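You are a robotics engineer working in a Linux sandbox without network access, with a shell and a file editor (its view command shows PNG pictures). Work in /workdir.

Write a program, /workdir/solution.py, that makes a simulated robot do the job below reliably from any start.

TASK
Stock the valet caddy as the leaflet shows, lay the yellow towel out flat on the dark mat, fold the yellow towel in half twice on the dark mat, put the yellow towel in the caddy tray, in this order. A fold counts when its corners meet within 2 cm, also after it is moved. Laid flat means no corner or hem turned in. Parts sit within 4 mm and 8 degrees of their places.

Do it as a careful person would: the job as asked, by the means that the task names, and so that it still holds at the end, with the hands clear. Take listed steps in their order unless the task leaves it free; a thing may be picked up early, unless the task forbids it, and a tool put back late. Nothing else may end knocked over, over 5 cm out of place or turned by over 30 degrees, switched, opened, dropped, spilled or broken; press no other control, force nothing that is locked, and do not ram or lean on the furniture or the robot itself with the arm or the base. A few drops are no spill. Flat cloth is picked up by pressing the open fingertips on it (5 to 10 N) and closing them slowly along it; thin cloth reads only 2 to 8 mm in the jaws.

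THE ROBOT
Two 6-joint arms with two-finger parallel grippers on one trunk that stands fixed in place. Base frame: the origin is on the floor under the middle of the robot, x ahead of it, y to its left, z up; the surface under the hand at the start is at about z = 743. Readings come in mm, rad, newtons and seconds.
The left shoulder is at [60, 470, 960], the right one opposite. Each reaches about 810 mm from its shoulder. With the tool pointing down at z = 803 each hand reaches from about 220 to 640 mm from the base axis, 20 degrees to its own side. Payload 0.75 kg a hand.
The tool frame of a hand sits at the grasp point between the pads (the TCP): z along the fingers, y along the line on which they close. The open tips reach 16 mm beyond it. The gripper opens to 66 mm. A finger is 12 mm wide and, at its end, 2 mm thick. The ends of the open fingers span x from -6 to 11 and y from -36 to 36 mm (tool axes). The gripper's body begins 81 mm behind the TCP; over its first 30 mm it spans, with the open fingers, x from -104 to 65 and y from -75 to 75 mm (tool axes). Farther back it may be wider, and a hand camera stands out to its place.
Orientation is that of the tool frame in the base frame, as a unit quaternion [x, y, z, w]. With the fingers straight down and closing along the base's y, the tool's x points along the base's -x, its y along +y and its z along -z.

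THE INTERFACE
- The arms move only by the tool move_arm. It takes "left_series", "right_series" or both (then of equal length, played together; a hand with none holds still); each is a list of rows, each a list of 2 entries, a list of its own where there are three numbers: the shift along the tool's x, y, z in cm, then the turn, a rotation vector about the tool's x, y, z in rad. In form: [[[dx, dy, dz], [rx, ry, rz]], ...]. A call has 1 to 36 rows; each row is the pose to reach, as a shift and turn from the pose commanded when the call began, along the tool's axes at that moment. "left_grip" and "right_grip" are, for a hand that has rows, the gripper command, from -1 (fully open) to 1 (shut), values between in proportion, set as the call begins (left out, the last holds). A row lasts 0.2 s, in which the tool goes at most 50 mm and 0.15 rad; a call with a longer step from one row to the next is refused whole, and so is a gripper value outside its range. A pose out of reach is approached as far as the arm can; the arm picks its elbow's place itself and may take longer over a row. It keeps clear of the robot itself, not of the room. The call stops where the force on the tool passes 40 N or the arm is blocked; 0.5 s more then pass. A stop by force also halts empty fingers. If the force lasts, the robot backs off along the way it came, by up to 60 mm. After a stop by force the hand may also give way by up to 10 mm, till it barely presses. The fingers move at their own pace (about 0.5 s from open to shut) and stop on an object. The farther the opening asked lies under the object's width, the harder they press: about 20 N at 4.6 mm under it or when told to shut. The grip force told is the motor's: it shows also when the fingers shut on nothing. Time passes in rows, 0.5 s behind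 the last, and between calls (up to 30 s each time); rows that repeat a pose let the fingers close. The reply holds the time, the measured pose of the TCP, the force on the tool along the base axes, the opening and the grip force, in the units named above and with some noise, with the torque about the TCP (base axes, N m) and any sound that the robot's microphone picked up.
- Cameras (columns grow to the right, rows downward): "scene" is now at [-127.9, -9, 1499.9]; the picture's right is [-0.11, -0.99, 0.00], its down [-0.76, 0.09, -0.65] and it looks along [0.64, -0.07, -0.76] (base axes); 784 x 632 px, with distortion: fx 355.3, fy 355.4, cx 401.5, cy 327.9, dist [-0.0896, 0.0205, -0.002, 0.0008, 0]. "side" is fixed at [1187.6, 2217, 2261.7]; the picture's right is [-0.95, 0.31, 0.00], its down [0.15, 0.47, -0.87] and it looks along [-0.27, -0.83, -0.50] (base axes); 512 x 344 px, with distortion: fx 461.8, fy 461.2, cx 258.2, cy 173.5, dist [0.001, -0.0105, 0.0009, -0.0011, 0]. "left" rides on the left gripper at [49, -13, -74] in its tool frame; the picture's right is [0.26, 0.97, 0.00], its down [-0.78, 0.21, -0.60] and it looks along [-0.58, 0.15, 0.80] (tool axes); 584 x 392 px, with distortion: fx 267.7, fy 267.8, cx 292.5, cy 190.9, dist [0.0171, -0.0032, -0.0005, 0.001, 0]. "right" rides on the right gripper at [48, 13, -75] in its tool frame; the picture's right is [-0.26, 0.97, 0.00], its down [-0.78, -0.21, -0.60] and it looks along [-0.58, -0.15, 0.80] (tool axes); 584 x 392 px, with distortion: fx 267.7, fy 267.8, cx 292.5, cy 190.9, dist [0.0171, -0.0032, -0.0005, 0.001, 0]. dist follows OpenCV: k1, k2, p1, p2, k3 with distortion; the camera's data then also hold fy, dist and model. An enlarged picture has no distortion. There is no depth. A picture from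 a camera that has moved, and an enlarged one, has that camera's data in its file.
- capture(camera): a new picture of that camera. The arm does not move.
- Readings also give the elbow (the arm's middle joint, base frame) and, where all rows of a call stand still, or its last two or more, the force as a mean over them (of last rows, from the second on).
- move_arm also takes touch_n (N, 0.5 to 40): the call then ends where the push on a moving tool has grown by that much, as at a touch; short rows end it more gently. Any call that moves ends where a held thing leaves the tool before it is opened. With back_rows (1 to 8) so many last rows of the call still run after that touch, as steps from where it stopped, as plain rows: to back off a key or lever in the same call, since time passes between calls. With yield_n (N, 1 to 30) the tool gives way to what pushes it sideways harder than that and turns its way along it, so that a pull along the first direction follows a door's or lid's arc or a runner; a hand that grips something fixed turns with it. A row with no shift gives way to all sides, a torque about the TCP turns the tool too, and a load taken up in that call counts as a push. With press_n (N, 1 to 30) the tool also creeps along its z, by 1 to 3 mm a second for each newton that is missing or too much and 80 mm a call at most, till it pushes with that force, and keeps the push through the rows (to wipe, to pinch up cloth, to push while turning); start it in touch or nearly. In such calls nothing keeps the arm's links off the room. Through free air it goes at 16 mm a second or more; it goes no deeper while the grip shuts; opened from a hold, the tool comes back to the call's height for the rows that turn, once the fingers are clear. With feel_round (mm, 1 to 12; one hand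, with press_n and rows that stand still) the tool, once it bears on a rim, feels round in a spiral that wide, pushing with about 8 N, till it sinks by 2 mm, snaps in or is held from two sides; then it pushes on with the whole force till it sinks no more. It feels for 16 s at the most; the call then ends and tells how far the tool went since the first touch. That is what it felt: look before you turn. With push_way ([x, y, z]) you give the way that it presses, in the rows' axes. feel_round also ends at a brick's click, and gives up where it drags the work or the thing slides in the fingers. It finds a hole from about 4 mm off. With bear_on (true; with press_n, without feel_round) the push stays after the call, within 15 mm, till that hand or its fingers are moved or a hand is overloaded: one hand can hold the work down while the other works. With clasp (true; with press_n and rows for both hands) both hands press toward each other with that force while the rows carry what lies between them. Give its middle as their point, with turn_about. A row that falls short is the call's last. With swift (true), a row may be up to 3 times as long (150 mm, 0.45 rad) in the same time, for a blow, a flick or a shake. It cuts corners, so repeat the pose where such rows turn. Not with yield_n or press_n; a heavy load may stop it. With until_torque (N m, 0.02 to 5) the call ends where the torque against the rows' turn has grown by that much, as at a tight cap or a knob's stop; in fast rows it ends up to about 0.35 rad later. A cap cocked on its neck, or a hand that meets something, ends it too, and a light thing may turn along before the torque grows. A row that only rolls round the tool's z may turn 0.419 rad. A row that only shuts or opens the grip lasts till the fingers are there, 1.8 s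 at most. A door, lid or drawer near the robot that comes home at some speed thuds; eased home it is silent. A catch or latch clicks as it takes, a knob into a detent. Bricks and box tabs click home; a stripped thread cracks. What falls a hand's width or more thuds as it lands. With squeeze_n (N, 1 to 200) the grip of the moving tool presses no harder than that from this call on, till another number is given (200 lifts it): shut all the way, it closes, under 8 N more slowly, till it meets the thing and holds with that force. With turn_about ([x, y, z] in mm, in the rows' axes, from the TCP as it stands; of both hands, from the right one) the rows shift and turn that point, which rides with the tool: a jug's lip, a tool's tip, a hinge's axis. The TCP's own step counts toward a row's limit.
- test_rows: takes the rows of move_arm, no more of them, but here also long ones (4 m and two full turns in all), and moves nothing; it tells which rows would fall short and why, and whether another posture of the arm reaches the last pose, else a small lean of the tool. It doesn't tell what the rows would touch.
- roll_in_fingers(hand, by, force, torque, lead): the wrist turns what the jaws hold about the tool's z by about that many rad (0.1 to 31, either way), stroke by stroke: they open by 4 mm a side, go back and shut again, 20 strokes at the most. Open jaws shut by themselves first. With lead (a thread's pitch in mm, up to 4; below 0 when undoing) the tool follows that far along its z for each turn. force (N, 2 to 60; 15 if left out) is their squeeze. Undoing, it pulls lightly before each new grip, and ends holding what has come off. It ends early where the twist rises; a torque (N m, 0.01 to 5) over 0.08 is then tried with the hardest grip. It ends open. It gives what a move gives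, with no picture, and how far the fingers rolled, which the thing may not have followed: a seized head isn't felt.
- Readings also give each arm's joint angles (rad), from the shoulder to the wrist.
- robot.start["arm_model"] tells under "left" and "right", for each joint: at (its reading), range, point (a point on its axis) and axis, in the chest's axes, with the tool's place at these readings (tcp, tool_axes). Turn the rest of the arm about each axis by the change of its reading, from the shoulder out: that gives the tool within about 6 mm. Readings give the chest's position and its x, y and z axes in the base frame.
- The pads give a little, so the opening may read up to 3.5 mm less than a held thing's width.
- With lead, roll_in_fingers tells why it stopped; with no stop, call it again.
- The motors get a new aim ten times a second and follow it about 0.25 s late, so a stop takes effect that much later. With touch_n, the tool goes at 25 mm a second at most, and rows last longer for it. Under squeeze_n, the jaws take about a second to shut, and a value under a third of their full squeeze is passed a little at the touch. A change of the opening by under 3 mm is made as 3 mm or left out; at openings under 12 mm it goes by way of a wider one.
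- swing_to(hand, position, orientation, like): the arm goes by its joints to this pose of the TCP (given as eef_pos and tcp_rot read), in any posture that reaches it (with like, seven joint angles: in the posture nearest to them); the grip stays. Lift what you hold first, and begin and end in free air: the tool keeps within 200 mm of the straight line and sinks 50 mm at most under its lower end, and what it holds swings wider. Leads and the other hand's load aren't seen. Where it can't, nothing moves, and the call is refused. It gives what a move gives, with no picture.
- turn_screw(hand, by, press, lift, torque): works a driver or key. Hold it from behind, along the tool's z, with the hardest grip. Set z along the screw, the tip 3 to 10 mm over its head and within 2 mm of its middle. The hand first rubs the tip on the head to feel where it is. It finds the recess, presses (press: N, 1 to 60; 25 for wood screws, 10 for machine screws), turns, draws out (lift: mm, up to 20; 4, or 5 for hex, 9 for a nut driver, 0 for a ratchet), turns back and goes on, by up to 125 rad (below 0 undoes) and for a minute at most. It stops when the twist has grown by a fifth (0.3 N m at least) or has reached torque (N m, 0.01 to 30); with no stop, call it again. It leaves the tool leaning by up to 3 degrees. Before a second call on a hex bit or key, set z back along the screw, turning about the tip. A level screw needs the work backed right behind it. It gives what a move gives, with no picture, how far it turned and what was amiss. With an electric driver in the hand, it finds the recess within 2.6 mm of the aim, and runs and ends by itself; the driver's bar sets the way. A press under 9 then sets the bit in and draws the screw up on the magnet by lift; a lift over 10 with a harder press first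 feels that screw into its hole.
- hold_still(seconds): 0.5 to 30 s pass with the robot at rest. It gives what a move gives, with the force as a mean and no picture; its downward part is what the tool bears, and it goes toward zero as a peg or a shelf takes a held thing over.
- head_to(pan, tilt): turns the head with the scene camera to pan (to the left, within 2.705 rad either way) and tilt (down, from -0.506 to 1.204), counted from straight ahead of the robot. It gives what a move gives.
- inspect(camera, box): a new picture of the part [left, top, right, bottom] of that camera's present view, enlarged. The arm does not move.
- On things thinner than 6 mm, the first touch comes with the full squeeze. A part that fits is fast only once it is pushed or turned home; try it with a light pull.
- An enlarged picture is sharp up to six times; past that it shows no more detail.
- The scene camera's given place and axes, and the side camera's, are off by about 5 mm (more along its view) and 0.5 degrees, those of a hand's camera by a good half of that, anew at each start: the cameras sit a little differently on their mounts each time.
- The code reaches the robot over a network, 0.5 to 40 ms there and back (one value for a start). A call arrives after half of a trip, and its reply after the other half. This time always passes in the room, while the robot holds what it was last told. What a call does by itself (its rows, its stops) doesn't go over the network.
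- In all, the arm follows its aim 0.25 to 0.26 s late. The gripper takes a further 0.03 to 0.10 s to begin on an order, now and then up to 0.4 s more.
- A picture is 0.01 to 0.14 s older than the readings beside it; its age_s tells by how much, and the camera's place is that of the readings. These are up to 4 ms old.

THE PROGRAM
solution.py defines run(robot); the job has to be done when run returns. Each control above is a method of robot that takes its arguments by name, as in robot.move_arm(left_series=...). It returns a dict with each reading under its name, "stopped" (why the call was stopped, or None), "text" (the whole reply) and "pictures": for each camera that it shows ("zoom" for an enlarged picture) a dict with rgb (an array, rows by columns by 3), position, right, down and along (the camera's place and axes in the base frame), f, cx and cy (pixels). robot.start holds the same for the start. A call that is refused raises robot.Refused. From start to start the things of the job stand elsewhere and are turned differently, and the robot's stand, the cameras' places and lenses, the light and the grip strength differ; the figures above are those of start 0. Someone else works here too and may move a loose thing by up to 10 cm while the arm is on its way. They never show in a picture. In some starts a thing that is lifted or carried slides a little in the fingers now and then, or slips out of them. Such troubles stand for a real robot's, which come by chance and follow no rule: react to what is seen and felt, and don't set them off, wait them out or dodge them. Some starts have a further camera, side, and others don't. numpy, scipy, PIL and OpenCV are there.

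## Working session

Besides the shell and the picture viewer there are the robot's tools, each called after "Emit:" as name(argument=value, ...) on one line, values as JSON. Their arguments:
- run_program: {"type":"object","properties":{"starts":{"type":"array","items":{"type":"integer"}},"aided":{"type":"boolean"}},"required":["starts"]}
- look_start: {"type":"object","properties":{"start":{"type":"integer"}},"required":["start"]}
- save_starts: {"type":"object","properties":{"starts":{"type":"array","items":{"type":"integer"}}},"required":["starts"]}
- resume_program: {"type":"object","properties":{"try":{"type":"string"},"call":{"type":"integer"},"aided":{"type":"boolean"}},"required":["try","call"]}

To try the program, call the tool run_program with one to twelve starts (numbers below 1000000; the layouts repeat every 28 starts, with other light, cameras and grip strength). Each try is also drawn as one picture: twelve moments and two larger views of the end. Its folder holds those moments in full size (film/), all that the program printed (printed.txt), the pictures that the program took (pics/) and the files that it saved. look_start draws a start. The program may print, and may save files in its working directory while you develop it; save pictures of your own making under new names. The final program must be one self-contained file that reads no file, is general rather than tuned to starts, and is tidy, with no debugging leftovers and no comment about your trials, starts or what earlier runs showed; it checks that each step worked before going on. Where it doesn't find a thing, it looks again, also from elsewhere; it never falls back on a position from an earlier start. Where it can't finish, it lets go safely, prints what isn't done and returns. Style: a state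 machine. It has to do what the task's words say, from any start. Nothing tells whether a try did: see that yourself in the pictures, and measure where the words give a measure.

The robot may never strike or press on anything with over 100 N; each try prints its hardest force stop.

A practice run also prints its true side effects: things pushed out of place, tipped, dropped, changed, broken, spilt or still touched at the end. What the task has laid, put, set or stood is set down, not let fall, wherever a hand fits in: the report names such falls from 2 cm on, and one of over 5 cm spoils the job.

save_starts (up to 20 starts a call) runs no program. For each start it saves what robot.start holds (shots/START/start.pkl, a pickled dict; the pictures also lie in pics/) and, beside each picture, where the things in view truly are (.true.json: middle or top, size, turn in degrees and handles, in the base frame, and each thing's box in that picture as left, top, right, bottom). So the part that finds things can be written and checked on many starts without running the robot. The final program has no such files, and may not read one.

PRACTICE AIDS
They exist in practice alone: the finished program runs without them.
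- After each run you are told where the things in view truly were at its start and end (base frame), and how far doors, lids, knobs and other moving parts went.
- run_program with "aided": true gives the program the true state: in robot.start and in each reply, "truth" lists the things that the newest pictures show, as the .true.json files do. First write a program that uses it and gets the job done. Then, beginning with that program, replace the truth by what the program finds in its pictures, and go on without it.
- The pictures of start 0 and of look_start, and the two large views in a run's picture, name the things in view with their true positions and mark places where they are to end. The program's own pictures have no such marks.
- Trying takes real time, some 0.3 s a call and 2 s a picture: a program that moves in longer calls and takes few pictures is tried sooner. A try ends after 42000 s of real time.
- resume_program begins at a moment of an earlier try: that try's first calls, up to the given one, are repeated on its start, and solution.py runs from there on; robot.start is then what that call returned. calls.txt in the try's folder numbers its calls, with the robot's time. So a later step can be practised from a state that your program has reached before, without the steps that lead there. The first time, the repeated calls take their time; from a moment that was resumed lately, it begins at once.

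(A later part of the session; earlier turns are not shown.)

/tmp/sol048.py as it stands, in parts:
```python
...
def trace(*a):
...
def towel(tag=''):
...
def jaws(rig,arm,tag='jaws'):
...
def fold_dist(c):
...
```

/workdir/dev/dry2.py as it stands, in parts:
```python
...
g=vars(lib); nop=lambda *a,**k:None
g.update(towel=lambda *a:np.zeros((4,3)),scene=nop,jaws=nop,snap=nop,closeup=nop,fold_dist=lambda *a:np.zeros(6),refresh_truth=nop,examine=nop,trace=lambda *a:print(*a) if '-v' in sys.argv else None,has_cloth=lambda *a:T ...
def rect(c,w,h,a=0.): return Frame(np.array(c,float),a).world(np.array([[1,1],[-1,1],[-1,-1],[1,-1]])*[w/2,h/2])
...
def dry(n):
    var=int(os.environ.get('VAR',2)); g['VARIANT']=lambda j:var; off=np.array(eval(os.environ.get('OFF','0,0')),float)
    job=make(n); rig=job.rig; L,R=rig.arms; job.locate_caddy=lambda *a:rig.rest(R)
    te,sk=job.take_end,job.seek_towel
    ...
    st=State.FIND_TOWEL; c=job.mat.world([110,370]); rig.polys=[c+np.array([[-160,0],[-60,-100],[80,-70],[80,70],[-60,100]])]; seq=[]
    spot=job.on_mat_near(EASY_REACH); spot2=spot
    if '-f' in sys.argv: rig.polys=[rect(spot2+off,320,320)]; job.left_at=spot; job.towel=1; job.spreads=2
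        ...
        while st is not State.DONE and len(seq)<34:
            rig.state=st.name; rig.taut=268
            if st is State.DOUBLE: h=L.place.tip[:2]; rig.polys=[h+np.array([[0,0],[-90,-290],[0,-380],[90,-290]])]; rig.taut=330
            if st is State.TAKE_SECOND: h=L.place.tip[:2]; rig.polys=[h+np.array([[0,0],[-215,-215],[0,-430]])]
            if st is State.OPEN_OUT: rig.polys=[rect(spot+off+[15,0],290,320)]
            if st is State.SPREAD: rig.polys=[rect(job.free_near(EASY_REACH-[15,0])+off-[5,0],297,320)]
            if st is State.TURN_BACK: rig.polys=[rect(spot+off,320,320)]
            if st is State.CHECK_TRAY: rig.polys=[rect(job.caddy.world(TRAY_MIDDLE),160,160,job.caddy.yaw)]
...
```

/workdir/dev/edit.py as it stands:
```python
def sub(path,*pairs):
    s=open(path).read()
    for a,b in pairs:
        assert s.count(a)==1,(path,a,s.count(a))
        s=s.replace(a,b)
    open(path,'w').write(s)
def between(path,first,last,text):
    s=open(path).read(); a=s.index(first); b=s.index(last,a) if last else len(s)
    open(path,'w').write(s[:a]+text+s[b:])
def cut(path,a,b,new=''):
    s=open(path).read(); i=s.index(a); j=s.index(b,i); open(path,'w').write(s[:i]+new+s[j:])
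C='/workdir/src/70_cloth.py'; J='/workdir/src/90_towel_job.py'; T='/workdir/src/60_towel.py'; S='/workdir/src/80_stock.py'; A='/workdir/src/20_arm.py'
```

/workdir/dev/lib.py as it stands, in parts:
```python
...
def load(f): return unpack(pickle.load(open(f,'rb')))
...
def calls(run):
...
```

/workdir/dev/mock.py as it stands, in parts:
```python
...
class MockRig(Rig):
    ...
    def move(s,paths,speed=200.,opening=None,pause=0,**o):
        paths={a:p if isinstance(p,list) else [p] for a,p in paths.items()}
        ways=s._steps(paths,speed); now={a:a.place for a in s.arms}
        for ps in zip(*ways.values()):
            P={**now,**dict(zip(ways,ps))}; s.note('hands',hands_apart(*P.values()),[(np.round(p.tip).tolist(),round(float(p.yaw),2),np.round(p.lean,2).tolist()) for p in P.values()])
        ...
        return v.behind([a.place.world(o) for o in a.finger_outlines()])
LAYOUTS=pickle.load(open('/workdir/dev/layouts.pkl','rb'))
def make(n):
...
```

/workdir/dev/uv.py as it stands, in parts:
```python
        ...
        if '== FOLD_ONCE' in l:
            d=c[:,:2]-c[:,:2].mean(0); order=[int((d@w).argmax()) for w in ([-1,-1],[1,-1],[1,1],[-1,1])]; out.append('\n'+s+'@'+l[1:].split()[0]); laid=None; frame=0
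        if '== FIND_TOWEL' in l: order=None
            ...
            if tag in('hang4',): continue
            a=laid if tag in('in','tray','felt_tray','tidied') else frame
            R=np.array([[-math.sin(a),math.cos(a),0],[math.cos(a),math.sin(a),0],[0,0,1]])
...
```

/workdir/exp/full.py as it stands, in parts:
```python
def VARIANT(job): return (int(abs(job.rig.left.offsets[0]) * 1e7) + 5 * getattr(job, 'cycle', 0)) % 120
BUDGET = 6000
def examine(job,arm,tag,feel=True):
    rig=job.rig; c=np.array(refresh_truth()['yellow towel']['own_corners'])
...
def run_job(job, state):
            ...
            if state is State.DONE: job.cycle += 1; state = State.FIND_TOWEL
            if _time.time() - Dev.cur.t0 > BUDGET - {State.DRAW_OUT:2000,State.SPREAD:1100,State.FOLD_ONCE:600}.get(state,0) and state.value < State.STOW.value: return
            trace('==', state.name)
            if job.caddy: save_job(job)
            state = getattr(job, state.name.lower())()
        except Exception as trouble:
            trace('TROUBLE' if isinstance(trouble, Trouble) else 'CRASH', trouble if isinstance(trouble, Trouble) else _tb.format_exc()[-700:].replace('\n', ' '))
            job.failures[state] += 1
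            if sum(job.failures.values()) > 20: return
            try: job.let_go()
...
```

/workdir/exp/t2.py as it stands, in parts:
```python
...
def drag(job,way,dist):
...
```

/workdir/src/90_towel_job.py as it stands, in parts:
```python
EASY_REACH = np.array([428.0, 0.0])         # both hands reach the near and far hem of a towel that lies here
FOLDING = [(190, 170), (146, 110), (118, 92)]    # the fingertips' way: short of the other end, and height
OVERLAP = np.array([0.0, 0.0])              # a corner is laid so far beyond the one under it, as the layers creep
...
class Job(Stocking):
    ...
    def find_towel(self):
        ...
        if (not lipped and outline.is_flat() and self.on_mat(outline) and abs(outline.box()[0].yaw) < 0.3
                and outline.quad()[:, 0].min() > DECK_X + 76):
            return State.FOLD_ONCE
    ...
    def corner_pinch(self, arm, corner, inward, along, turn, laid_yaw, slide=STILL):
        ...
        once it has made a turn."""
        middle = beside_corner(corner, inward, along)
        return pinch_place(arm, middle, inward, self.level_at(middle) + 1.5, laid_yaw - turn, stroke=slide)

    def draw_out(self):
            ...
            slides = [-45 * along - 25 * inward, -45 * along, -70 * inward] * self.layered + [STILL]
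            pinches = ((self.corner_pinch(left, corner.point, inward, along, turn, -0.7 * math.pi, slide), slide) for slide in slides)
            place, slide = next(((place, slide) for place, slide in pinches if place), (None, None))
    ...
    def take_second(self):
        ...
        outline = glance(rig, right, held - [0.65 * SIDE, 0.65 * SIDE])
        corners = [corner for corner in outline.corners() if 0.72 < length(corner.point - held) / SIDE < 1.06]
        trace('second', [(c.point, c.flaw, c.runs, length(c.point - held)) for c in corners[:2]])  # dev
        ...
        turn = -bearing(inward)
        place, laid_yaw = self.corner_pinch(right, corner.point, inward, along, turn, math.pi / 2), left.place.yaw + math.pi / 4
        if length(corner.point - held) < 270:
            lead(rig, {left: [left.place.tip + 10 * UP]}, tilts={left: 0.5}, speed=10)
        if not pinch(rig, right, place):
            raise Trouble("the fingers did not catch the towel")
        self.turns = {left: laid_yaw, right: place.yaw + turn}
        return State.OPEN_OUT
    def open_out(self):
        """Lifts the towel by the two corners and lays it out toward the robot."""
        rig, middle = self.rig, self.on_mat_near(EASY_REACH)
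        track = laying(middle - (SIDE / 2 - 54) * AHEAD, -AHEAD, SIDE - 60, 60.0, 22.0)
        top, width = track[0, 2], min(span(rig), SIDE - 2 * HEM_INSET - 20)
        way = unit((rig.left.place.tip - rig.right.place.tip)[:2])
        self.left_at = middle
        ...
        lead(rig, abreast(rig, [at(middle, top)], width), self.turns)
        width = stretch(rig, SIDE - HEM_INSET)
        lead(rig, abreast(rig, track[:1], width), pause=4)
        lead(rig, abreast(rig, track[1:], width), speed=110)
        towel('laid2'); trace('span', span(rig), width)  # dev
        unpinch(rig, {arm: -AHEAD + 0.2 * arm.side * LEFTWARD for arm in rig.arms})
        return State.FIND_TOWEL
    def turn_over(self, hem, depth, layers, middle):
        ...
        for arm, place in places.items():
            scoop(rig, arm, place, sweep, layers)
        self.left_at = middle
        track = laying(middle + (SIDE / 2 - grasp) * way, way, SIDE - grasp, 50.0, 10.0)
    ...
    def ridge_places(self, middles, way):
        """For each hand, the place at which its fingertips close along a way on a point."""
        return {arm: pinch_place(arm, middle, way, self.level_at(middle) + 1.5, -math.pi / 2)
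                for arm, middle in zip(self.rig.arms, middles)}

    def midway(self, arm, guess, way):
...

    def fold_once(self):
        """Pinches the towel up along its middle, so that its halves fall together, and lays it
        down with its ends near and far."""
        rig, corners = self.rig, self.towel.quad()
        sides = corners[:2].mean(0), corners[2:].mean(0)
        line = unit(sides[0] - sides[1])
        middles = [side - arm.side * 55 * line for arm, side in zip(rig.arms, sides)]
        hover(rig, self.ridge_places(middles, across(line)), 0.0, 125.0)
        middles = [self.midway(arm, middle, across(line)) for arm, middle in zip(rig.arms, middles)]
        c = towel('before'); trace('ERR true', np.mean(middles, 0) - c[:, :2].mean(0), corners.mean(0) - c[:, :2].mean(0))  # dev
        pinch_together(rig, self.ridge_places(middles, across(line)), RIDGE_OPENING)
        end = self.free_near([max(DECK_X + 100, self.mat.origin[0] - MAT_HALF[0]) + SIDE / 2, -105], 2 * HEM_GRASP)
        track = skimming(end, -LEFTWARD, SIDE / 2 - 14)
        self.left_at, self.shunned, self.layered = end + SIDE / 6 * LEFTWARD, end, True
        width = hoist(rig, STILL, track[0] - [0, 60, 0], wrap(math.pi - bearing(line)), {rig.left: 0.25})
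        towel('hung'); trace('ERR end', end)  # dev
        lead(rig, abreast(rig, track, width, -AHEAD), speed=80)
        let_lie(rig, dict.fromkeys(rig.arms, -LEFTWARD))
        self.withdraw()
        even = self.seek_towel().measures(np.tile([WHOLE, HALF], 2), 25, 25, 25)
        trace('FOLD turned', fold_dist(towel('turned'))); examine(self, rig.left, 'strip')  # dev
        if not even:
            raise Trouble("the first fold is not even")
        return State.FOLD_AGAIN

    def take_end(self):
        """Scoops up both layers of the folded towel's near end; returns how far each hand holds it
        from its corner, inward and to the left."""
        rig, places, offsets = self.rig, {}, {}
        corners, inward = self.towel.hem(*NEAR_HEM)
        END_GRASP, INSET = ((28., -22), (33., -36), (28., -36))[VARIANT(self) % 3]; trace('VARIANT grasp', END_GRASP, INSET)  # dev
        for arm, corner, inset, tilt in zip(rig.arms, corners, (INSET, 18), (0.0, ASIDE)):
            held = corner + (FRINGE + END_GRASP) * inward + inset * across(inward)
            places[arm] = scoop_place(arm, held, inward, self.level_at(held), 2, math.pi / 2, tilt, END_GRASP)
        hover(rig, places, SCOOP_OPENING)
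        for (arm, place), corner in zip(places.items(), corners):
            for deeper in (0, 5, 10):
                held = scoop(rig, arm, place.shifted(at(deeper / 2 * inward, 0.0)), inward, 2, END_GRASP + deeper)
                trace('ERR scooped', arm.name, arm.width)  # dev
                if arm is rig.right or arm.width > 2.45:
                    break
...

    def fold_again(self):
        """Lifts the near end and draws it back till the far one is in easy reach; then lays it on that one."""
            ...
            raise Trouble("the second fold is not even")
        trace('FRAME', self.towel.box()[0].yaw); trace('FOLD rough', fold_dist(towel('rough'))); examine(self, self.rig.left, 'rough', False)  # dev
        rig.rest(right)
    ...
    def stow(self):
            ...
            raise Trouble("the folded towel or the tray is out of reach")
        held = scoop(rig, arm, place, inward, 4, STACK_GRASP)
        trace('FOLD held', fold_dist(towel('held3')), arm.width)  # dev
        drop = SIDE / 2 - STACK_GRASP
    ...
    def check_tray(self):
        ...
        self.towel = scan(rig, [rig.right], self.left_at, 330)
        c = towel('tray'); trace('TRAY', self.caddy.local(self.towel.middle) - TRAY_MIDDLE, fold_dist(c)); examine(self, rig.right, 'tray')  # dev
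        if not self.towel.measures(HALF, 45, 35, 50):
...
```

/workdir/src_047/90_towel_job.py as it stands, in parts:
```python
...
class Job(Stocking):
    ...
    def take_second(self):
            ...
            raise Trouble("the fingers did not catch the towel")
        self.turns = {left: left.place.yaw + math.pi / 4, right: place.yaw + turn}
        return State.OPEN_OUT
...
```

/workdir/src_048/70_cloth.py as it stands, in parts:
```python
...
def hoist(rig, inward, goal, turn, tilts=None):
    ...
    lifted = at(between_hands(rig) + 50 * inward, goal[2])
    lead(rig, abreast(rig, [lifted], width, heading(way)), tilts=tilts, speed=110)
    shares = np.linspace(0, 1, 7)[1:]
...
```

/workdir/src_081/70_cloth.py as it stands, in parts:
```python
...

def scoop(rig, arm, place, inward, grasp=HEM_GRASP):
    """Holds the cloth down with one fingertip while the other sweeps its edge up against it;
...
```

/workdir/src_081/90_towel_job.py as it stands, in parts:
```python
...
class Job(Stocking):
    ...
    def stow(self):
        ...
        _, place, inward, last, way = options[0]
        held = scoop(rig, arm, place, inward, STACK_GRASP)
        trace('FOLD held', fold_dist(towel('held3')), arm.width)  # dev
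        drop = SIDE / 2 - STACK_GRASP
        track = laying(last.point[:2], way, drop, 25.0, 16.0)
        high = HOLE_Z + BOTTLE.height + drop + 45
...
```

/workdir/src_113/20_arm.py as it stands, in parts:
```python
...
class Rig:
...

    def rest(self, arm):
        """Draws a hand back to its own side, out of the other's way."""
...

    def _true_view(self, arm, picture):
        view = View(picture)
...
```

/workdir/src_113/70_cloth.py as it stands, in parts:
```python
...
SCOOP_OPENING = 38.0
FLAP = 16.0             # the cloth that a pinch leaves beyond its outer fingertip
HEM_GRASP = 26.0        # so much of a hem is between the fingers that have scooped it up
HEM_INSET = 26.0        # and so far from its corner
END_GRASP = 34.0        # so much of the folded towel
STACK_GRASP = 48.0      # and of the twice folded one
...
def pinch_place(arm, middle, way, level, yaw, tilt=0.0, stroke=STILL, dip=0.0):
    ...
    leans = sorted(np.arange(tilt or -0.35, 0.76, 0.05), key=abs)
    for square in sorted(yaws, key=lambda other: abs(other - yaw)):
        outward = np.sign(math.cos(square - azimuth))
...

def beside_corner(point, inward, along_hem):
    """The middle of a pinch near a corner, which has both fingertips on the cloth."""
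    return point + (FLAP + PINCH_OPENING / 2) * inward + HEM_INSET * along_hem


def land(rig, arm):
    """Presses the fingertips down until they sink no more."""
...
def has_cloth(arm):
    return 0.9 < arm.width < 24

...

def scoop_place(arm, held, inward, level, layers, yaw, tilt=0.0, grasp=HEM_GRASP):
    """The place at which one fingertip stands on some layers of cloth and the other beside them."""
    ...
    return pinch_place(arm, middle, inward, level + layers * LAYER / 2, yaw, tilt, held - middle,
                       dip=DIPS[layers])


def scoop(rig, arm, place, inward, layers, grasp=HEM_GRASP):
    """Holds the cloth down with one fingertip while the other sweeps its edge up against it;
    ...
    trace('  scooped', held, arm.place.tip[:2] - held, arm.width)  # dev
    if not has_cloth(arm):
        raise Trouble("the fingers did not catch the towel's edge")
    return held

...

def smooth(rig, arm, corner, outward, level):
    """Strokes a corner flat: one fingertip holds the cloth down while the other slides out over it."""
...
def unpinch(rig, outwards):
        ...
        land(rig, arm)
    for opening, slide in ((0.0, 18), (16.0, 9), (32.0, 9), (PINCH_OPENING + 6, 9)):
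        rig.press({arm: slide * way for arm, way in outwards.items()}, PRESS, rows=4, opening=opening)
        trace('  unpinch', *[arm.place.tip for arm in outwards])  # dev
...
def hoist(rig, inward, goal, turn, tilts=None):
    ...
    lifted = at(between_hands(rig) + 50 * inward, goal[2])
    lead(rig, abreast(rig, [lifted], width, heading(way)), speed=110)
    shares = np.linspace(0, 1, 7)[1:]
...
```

View /workdir/view/a.png

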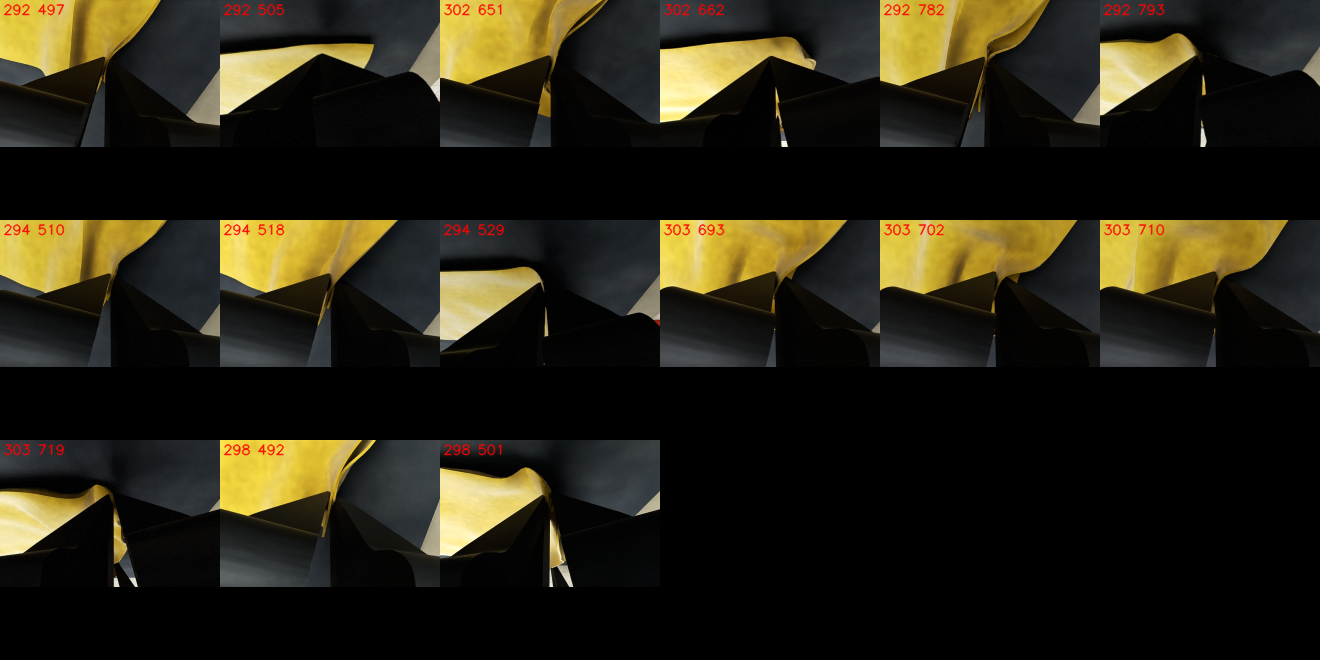

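```bash
cd /workdir; cat > /tmp/e.py <<'E'
import sys; sys.path.insert(0,'dev')
from edit import *
sub(C,("""FLAP = 16.0             # the cloth that a pinch leaves beyond its outer fingertip
""","""PINCH_WAY = heading(math.pi / 2)    # a corner pinch closes this way: inward, and along the hem that will be held
FLAP = 17.0             # the cloth that it leaves beyond its outer fingertip
"""),
('''def beside_corner(point, inward, along_hem):
    """The middle of a pinch near a corner, which has both fingertips on the cloth."""
    return point + (FLAP + PINCH_OPENING / 2) * inward + HEM_INSET * along_hem


''',''),
("""    for opening, slide in ((0.0, 18), (16.0, 9), (32.0, 9), (PINCH_OPENING + 6, 9)):
""","""    for opening in np.linspace(0, PINCH_OPENING + 6, 4):
        slide = PINCH_OPENING / 6 + 2 if opening else 18
"""),
("def scoop_place(arm, held, inward, level, layers, yaw, tilt=0.0, grasp=HEM_GRASP):","def scoop_place(arm, held, inward, level, layers, yaw, tilt=0.0, grasp=HEM_GRASP, more_dip=0.0):"),
("dip=DIPS[layers])","dip=DIPS[layers] + more_dip)"),
("""    for square in sorted(yaws, key=lambda other: abs(other - yaw)):""","""    for square in sorted(yaws, key=lambda other: abs(wrap(other - yaw))):"""),
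('''def smooth(''','''def drag(rig, arm, point, shift, level):
    """Presses the fingertips on the top layer and draws it along by a shift."""
    press_down(rig, arm, pinch_place(arm, point, across(heading(arm.azimuth(point))), level, arm.azimuth(point), stroke=shift), 0.0)
    goal = arm.place.tip[:2] + shift
    for lag in (4, 2, 2, 2):
        rest = goal - arm.place.tip[:2]
        if rest @ unit(shift) < 2:
            break
        rig.press({arm: rest + lag * unit(rest)}, PRESS, rows=5)
        trace('  drag', shift, goal - arm.place.tip[:2])  # dev
    lift_off(rig, [arm])


def smooth('''))
sub(J,("""        middle = beside_corner(corner, inward, along)
        return pinch_place(arm, middle, inward, self.level_at(middle) + 1.5, laid_yaw - turn, stroke=slide)
""","""        way = unit(PINCH_WAY @ [inward, along])
        middle = corner + FLAP * (inward + along) + PINCH_OPENING / 2 * way
        place = pinch_place(arm, middle, way, self.level_at(middle) + 1.5, laid_yaw - turn, stroke=slide)
        return place if place and abs(wrap(place.yaw + turn - laid_yaw)) < 1.2 else None
"""),
("turn, -0.7 * math.pi, slide)","turn, math.pi / 4 - bearing(PINCH_WAY), slide)"),
("if 0.72 < length(corner.point - held) / SIDE < 1.06]","if 0.66 < length(corner.point - held) / SIDE < 1.02]"),
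("""        place, laid_yaw = self.corner_pinch(right, corner.point, inward, along, turn, math.pi / 2), left.place.yaw + math.pi / 4
        if length(corner.point - held) < 270:
            lead(rig, {left: [left.place.tip + 10 * UP]}, tilts={left: 0.5}, speed=10)
""","""        place = self.corner_pinch(right, corner.point, inward, along, turn, bearing(PINCH_WAY) - math.pi / 2)
"""),
("self.turns = {left: laid_yaw,","self.turns = {left: left.place.yaw + math.pi / 4,"),
("""        track = laying(middle - (SIDE / 2 - 54) * AHEAD, -AHEAD, SIDE - 60, 60.0, 22.0)
        top, width = track[0, 2], min(span(rig), SIDE - 2 * HEM_INSET - 20)
""","""        depth, inset = FLAP - FRINGE + PINCH_OPENING * PINCH_WAY
        track = laying(middle - (SIDE / 2 - depth) * AHEAD, -AHEAD, SIDE - depth - 3, 60.0, 22.0)
        top, width = track[0, 2], min(span(rig), SIDE - 2 * inset - 5)
"""),
("width = stretch(rig, SIDE - HEM_INSET)","width = stretch(rig, SIDE - 2 * inset + 26)"),
("unpinch(rig, {arm: -AHEAD + 0.2 * arm.side * LEFTWARD for arm in rig.arms})","unpinch(rig, {arm: PINCH_WAY * [-1, arm.side] - 0.15 * AHEAD for arm in rig.arms})"),
("towel('laid2'); trace('span', span(rig), width)","towel('laid2'); trace('span', span(rig), width); jaws(rig, rig.left); jaws(rig, rig.right)"),
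("rig, middle = self.rig, self.on_mat_near(EASY_REACH)\n","rig, middle = self.rig, self.on_mat_near(SPREAD_SPOT)\n"),
("FOLDING = [","SPREAD_SPOT = np.array([405.0, -50.0])      # and here they reach along its middle, one behind the other\nFOLDING = ["),
("""        return {arm: pinch_place(arm, middle, way, self.level_at(middle) + 1.5, -math.pi / 2)
                for arm, middle in zip(self.rig.arms, middles)}
""","""        (left, right), (near, far) = self.rig.arms, middles
        ahead = pinch_place(right, far, way, CLOTH_Z, 0.0)
        behind = (pinch_place(left, near, way, CLOTH_Z, 0.0, tilt) for tilt in np.arange(0.0, 0.6, 0.05))
        return {left: ahead and next((place for place in behind if place and hands_apart(place, ahead) > 18), None), right: ahead}
"""))
cut(J,"    def fold_once(self):","    def fold_again(self):",'''    def fold_once(self):
        """Pinches the towel up along its middle, so that its halves fall together, and lays it
        down with its open side to the left."""
        rig, corners = self.rig, self.towel.quad()
        ends = [corners[list(hem)].mean(0) for hem in (NEAR_HEM, FAR_HEM)]
        line = unit(ends[0] - ends[1])
        middles = [end - arm.side * 58 * line for arm, end in zip(rig.arms, ends)]
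        hover(rig, self.ridge_places(middles, across(line)), 0.0, 125.0)
        middles = [self.midway(arm, middle, across(line)) for arm, middle in zip(rig.arms, middles)]
        c = towel('before'); self.before = c; trace('ERR true', np.mean(middles, 0) - c[:, :2].mean(0), corners.mean(0) - c[:, :2].mean(0), middles)  # dev
        places = self.ridge_places(middles, across(line))
        pinch_together(rig, places, RIDGE_OPENING)
        end = self.free_near([max(DECK_X + 100, self.mat.origin[0] - MAT_HALF[0] + 32) + SIDE / 2, -105], 2 * HEM_GRASP)
        track = skimming(end, -LEFTWARD, SIDE / 2 - 14)
        self.left_at, self.shunned, self.layered = end + SIDE / 6 * LEFTWARD, end, True
        tilts = {arm: length(place.lean) for arm, place in places.items()}
        width = hoist(rig, STILL, track[0] - [0, 60, 0], wrap(math.pi - bearing(line)), {**tilts, rig.left: 0.35})
        towel('hung'); trace('ERR end', end, *tilts.values())  # dev
        lead(rig, abreast(rig, track, width, -AHEAD), tilts={rig.left: 0.1}, speed=80)
        let_lie(rig, dict.fromkeys(rig.arms, -LEFTWARD))
        self.withdraw()
        even = self.seek_towel().measures(np.tile([WHOLE, HALF], 2), 35, 25, 35)
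        trace('FOLD turned', fold_dist(towel('turned'))); even and match(self)  # dev
        if not even:
            raise Trouble("the first fold is not even")
        return State.FOLD_AGAIN

    def take_end(self):
        """Scoops up both layers of the folded towel's near end; returns how far each hand holds it
        from its corner, inward and to the left."""
        rig, (left, right), offsets = self.rig, self.rig.arms, {}
        corners, inward = self.towel.hem(*NEAR_HEM)
        corners = dict(zip(rig.arms, corners))

        def place(arm, attempt=0):
            inset, tilt, more_dip = (-24, 0.0, 0.0) if arm is left else (20, ASIDE, 0.05)
            grasp = END_GRASP + 4 * attempt
            held = corners[arm] + (FRINGE + grasp) * inward + inset * across(inward)
            return scoop_place(arm, held, inward, MAT_Z, 2, math.pi / 2, tilt, grasp, more_dip + 0.03 * attempt)

        hover(rig, {arm: place(arm) for arm in rig.arms}, SCOOP_OPENING)
        for arm, least in ((left, 2.3), (right, 1.2)):
            for attempt in range(3):
                held = scoop(rig, arm, place(arm, attempt), inward, END_GRASP + 4 * attempt)
                trace('ERR scooped', arm.name, arm.width)  # dev
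                if has_cloth(arm) and arm.width > least:
                    break
            if not has_cloth(arm):
                raise Trouble("the fingers did not catch the towel's end")
            offsets[arm] = Frame(corners[arm], bearing(inward)).local(held)
        return offsets

''')
sub(C,("def scoop(rig, arm, place, inward, layers, grasp=HEM_GRASP):","def scoop(rig, arm, place, inward, grasp=HEM_GRASP):"),
("""    if not has_cloth(arm):
        raise Trouble("the fingers did not catch the towel's edge")
    return held""","    return held"),("END_GRASP = 34.0","END_GRASP = 29.0"),("return 0.9 < arm.width < 24","return 0.9 < arm.width < 20"))
sub(J,("""            scoop(rig, arm, place, sweep, layers)
""","""            scoop(rig, arm, place, sweep)
            if not has_cloth(arm):
                raise Trouble("the fingers did not catch the towel's hem")
"""),("""        held = scoop(rig, arm, place, inward, 4, STACK_GRASP)
""","""        held = scoop(rig, arm, place, inward, STACK_GRASP)
        if not has_cloth(arm):
            raise Trouble("the fingers did not catch the folded towel")
"""))
sub('/workdir/dev/uv.py',("([-1,-1],[1,-1],[1,1],[-1,1])","(([-1,-1],[1,-1],[1,1],[-1,1]) if int(run)<114 else ([1,-1],[1,1],[-1,1],[-1,-1]))"),("('in','tray',","('in','tray','pulled1','pulled2',"))
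E
python3 /tmp/e.py; grep -m3 -B6 -A2 "hands would meet" runs/113_start285/log.txt | cut -c1-140 | head -12; grep -h "FOLD held" runs/113*/log.txt | cut -d' ' -f7
```

```text
[717 1215s 2312r]   pressed [289.0,-9.4,744.3] [-6.8,12.5,12.7]
[718 1216s 2320r]   pinched [294.2,-11.4,743.3] 30.20
[720 1218s 2326r]   scooped [311.6,-8.1] [-20.4,-3.3] 24.00
[720 1218s 2326r] TROUBLE the fingers did not catch the towel's edge
[720 1218s 2326r] == FIND_TOWEL
[720 1218s 2326r] SAVED job
[720 1218s 2326r] TROUBLE the hands would meet
[720 1218s 2326r] == FIND_TOWEL
[720 1218s 2326r] SAVED job
[720 1218s 2326r] TROUBLE the hands would meet
[720 1218s 2326r] == FIND_TOWEL
[720 1218s 2326r] SAVED job
5.60
3.00
6.50
3.00
10.00
7.90
```

```bash
cd /workdir; cat > /tmp/e.py <<'E'
import sys; sys.path.insert(0,'dev')
from edit import *
cut(A,"    def rest(self, arm):","    def _true_view",'''    def step_clear(self, arm):
        """Takes a hand a step away from the other, in the best way that is free."""
        there = self.other(arm).place
        steps = [arm.place.shifted(at(90 * way, 25.0)) for way in heading(arm.side * np.linspace(0, math.pi, 7))]
        for step in sorted(steps, key=lambda step: -hands_apart(step, there)):
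            with suppress(Trouble):
                if clearance(arm.within_reach(step), arm.width, arm.obstacles) > 5:
                    return self.go({arm: arm.within_reach(step)})

    def rest(self, arm):
        """Draws a hand back to its own side, out of the other's way."""
        goal = Place(at(arm.shoulder[:2] + [270.0, 0.0], TRAVEL_Z + 40), 0.0)
        if hands_apart(arm.place.at_height(self.other(arm).place.point[2]), self.other(arm).place) < 60:
            self.step_clear(arm)
        if length(arm.place.point - goal.point) > 60:
            self.travel(arm, goal)

''')
sub('/workdir/dev/mock.py',("now={a:a.place for a in s.arms}\n","now={a:a.place for a in s.arms}; s._keep_apart(ways)\n"))
sub('/workdir/dev/dry2.py',("examine=nop,","examine=nop,match=nop,tidy=nop,"),
("    job=make(n);","    ph,op=((90,44.),(90,34.),(45,38.))[var%3]; g.update(PINCH_WAY=heading(math.radians(ph)),PINCH_OPENING=op); ins=14+op*g['PINCH_WAY'][1]\n    job=make(n);"),
("rig.taut=268","rig.taut=314-2*ins+4"),("spot=job.on_mat_near(EASY_REACH)","spot=job.on_mat_near(SPREAD_SPOT)"),
("rect(spot+off+[15,0],290,320)","rect(spot+off,320,320)"),("[[0,0],[-215,-215],[0,-430]]","[[0,0],[-185,-185],[0,-390]]"),
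("[-90,-290],[0,-380],[90,-290]","[-90,-290],[0,-390],[90,-290]"))
cut('/workdir/exp/full.py',"def VARIANT","def examine",'''def VARIANT(job): return {v: i for i, v in enumerate(ORDER)}[LAYOUT(job)] + getattr(job, 'cycle', 0)
def LAYOUT(job): return min(ORDER, key=lambda n: length(job.caddy.origin - LAY[n][1]) + 100 * abs(wrap(job.caddy.yaw - LAY[n][2])))
BUDGET = 4300
def layers(job, tag):
    d = job.before[:, :2] - job.before[:, :2].mean(0)
    return towel(tag)[[int((d @ w).argmax()) for w in ([1,-1],[1,1],[-1,1],[-1,-1])]]
def match(job):
    rig = job.rig; L = layers(job, 'x'); style = VARIANT(job) // 3 % 2
    for b, t, s in ((0, 1, 1), (3, 2, -1)):
        d = (L[b] - L[t])[:2]
        if not 6 < abs(d[1]) < 40: continue
        p = L[t, :2] - [40 * s, 35]
        if style: d = d * [0, 1]; p = p - [0, 75 * (d[1] < 0)]
        arm = min(rig.arms, key=lambda a: length(p - a.shoulder[:2])); rig.rest(rig.other(arm))
        trace('VARIANT match', style, s, d); drag(rig, arm, p, d, MAT_Z + 2 * LAYER); L = layers(job, 'matched')
    job.seek_towel()
def tidy(job):
    rig = job.rig; L = layers(job, 'x')
    for tag in ('pulled1', 'pulled2'):
        d = (L[0] - L[3])[:2]; m = L[:, :2].mean(0)
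        if not 8 < length(d) < 45: return
        trace('VARIANT tidy', d); drag(rig, rig.right, L[3, :2] + 45 * unit(job.towel.middle - m), unit(d) * min(length(d), 12), TRAY_Z + 4 * LAYER); L = layers(job, tag)
''')
import pickle,numpy as np
LAY=pickle.load(open('dev/layouts.pkl','rb'))
order=[0,1,3,4,6,9,10,13,16,19,22,24]
s=open('exp/full.py').read()
open('exp/full.py','w').write('LAY=%r\nORDER=%r\n'%({n:(0,[round(float(x)) for x in LAY[n][1]],round(float(LAY[n][2]),2)) for n in range(28)},order)+s)
sub('/workdir/exp/full.py',("""            state = getattr(job, state.name.lower())()
""","""            if state is State.DRAW_OUT:
                ph, op = ((90, 44.), (90, 34.), (45, 38.))[VARIANT(job) % 3]; globals().update(PINCH_WAY=heading(math.radians(ph)), PINCH_OPENING=op); trace('VARIANT pinch', ph, op)
            was, state = state, getattr(job, state.name.lower())()
            if was is State.OPEN_OUT:
                job.find_towel(); o = job.towel
                state = State.FOLD_ONCE if abs(o.box()[0].yaw) < .3 and o.measures(WHOLE, 35, 15, 35) else State.DRAW_OUT
                job.cycle += state is State.DRAW_OUT
"""),("{State.DRAW_OUT:2000,State.SPREAD:1100,State.FOLD_ONCE:600}.get(state,0) and state.value < State.STOW.value","{State.DRAW_OUT:900,State.SPREAD:1100,State.FOLD_ONCE:100,State.FOLD_AGAIN:400}.get(state,0) and state.value < State.STOW.value"),
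("> 20: return","> 12: return"))
sub(J,("examine(self, rig.right, 'tray')  # dev","examine(self, rig.right, 'tray'); tidy(self)  # dev"),("; examine(self, self.rig.left, 'rough', False)",""))
E
python3 /tmp/e.py; cd dev; cat > t1.py <<'E'
from dry2 import *
for r,n,lay in (('113_start285',720,5),('113_start298',1302,18)):
    job=make(lay); rig=job.rig; rep=[c for c in calls('/workdir/runs/'+r) if c[0]<=n and 'left_eef_pos' in c[3]][-1][3]
    for first in (0,1):
        rig._read(rep)
        try: rig.rest(rig.arms[first]); rig.rest(rig.arms[1-first]); print('ok')
        except Trouble as t: print(r,first,t)
E
python3 t1.py; (VAR=0 python3 dry2.py 0 5 1 4 6 19 3 22 23 & VAR=2 python3 dry2.py 0 5 1 6 22; wait) 2>&1 | cut -c1-220
```

```text
ok
ok
ok
ok
0 [485.0, -110.0] 2 FOLD_ONCE Trouble('the hands would meet') [('fold_once', 251), ('lead', 182), ('go', 285), ('move', 15)]
0 [485.0, -110.0] 0 FOLD_ONCE Trouble('the hands would meet') [('fold_once', 251), ('lead', 182), ('go', 285), ('move', 15)]
5 [485.0, -160.0] 2 ok 10 [ 451. -121.] 1.25
5 [485.0, -160.0] 0 ok 10 [ 451. -121.] 1.3
1 [435.0, -60.0] 2 ok 34 [405. -50.] 1.15
1 [435.0, -60.0] 0 ok 34 [405. -50.] 1.15
6 [435.0, 40.0] 2 ok 34 [405.   1.] 1.05
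4 [435.0, -110.0] 0 ok 34 [405. -71.] 1.15
22 [385.0, 40.0] 2 ok 34 [405.   1.] 1.05
6 [435.0, 40.0] 0 ok 34 [405.   1.] 1.05
19 [435.0, -10.0] 0 ok 34 [405.   -45.19] 1.15
     ('parts', 'SPREAD') (13, ('right', [252.0, -186.0, 751.0], 1.87, [-0.15, 0.58]))
3 [385.0, -10.0] 0 ok 34 [405. -49.] 1.15
22 [385.0, 40.0] 0 ok 34 [405.   1.] 1.05
23 [435.0, 40.0] 0 ok 34 [405.    40.13] 1.05
```

```bash
cd /workdir; cat > /tmp/e.py <<'E'
import sys; sys.path.insert(0,'dev')
from edit import *
sub(J,("DECK_X + 76","DECK_X + 58"),("tilts={rig.left: 0.1}, speed=80","tilts={rig.left: 0.35}, speed=80"))
E
python3 /tmp/e.py; cd dev;  (VAR=0 python3 dry2.py 0 5 1 4 6 19 3 22 & VAR=1 OFF=12,8 python3 dry2.py 0 24 1 6 23 9 16; wait) 2>&1 | cut -c1-220
```

```text
0 [485.0, -110.0] 1 FOLD_ONCE Trouble('the hands would meet') [('fold_once', 249), ('hoist', 243), ('lead', 182), ('go', 285)]
0 [485.0, -110.0] 0 ok 10 [451. -71.] 1.25
24 [485.0, -110.0] 1 FOLD_ONCE Trouble('the hands would meet') [('fold_once', 249), ('hoist', 243), ('lead', 182), ('go', 285)]
5 [485.0, -160.0] 0 ok 10 [ 451. -121.] 1.3
1 [435.0, -60.0] 1 ok 10 [405. -50.] 1.15
1 [435.0, -60.0] 0 ok 10 [405. -50.] 1.15
6 [435.0, 40.0] 1 FOLD_ONCE Trouble('the hands would meet') [('fold_once', 249), ('hoist', 241), ('lead', 182), ('go', 285)]
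23 [435.0, 40.0] 1 FOLD_ONCE Trouble('the towel is out of reach') [('fold_once', 240), ('hover', 58)]
4 [435.0, -110.0] 0 ok 10 [405. -71.] 1.15
9 [435.0, 40.0] 1 FOLD_ONCE Trouble('the hands would meet') [('fold_once', 244), ('pinch_together', 106), ('press_down', 72), ('go', 285)]
6 [435.0, 40.0] 0 FOLD_ONCE Trouble('the hands would meet') [('fold_once', 249), ('hoist', 243), ('lead', 182), ('go', 285)]
16 [435.0, 40.0] 1 FOLD_ONCE Trouble('the hands would meet') [('fold_once', 249), ('hoist', 241), ('lead', 182), ('go', 285)]
19 [435.0, -10.0] 0 ok 10 [405.   -45.19] 1.15
3 [385.0, -10.0] 0 ok 10 [405. -49.] 1.15
     ('parts', 'STOW') (11, ('right', [377.0, -418.0, 786.0], 1.47, [0.0, -0.0]))
22 [385.0, 40.0] 0 FOLD_ONCE Trouble('the hands would meet') [('fold_once', 249), ('hoist', 243), ('lead', 182), ('go', 285)]
```

```bash
cd /workdir; cat > /tmp/e.py <<'E'
import sys; sys.path.insert(0,'dev')
from edit import *
sub(J,("pinch_place(left, near, way, CLOTH_Z, 0.0, tilt)","pinch_place(left, near, way, CLOTH_Z, -math.pi, tilt)"),("ahead) > 18)","ahead) > 28)"),
("""        tilts = {arm: length(place.lean) for arm, place in places.items()}
""","""        tilts = {rig.left: -0.25}
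"""),("{**tilts, rig.left: 0.35})","tilts)"),("tilts={rig.left: 0.35}, speed=80","tilts=tilts, speed=80"),("end, *tilts.values())","end, [length(p.lean) for p in places.values()])"))
sub(C,("lead(rig, abreast(rig, [lifted], width, heading(way)), speed=110)","lead(rig, abreast(rig, [lifted], width, heading(way)), tilts=tilts, speed=110)"))
E
python3 /tmp/e.py; cd dev;  (VAR=0 python3 dry2.py -v 0 5 1 6 19 3 22 | grep "ERR end\|^[0-9]\|^    (" & VAR=1 OFF=12,8 python3 dry2.py -v 0 24 1 6 23 9 16 | grep "ERR end\|^[0-9]\|^    ("; wait) 2>&1 | sed 's/np.float64//g' | cut -c1-170
```

```text
ERR end [ 474. -105.] [(0.3999999999999998), (0.44999999999999984)]
0 [485.0, -110.0] 0 ok 10 [451. -71.] 1.25
ERR end [ 474. -105.] [(0.5499999999999998), (0.19999999999999984)]
5 [485.0, -160.0] 0 ok 10 [ 451. -121.] 1.3
ERR end [ 427. -105.] [(5.551115123125783e-17), (0.29999999999999993)]
1 [435.0, -60.0] 0 FOLD_ONCE Trouble('the left hand has no room') [('fold_once', 251), ('lead', 181)]
ERR end [ 427. -105.] [(5.551115123125782e-17), (0.5999999999999998)]
6 [435.0, 40.0] 0 FOLD_ONCE Trouble('the left hand has no room') [('fold_once', 251), ('lead', 181)]
ERR end [ 427. -105.] [(5.551115123125783e-17), (0.34999999999999987)]
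19 [435.0, -10.0] 0 FOLD_ONCE Trouble('the left hand has no room') [('fold_once', 251), ('lead', 181)]
ERR end [ 427. -105.] [(5.551115123125782e-17), (0.2999999999999999)]
3 [385.0, -10.0] 0 FOLD_ONCE Trouble('the left hand has no room') [('fold_once', 251), ('lead', 181)]
ERR end [ 427. -105.] [(5.551115123125782e-17), (0.5999999999999998)]
22 [385.0, 40.0] 0 FOLD_ONCE Trouble('the left hand has no room') [('fold_once', 251), ('lead', 181)]
ERR end [ 474. -105.] [(0.3499999999999999), (0.6499999999999998)]
0 [485.0, -110.0] 1 ok 10 [451. -71.] 1.25
ERR end [ 474. -105.] [(0.3499999999999999), (0.6499999999999998)]
24 [485.0, -110.0] 1 ok 10 [451. -71.] 1.25
ERR end [ 427. -105.] [(5.551115123125782e-17), (0.4499999999999998)]
1 [435.0, -60.0] 1 FOLD_ONCE Trouble('the left hand has no room') [('fold_once', 251), ('lead', 181)]
6 [435.0, 40.0] 1 FOLD_ONCE Trouble('the hands would meet') [('fold_once', 249), ('hoist', 241), ('lead', 182), ('go', 285)]
23 [435.0, 40.0] 1 FOLD_ONCE Trouble('the towel is out of reach') [('fold_once', 240), ('hover', 58)]
ERR end [427.   -93.89] [(0.2), (0.7499999999999997)]
9 [435.0, 40.0] 1 ok 10 [405.    37.11] 1.05
16 [435.0, 40.0] 1 FOLD_ONCE Trouble('the hands would meet') [('fold_once', 249), ('hoist', 241), ('lead', 182), ('go', 285)]
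```

```bash
cd /workdir; ls; wc -l src/*.py exp/full.py dev/hooks.py; nproc
```

```text
dev
exp
pics
runs
shots
solution.py
src
src_044
src_046
src_047
src_048
src_081
src_089
src_094
src_110
src_113
start0
view
    32 src/00_head.py
   179 src/10_geometry.py
   346 src/20_arm.py
   140 src/30_calibration.py
   293 src/40_kit.py
   239 src/50_handling.py
   253 src/60_towel.py
   285 src/70_cloth.py
   228 src/80_stock.py
   407 src/90_towel_job.py
    69 exp/full.py
    81 dev/hooks.py
  2552 total
2
```

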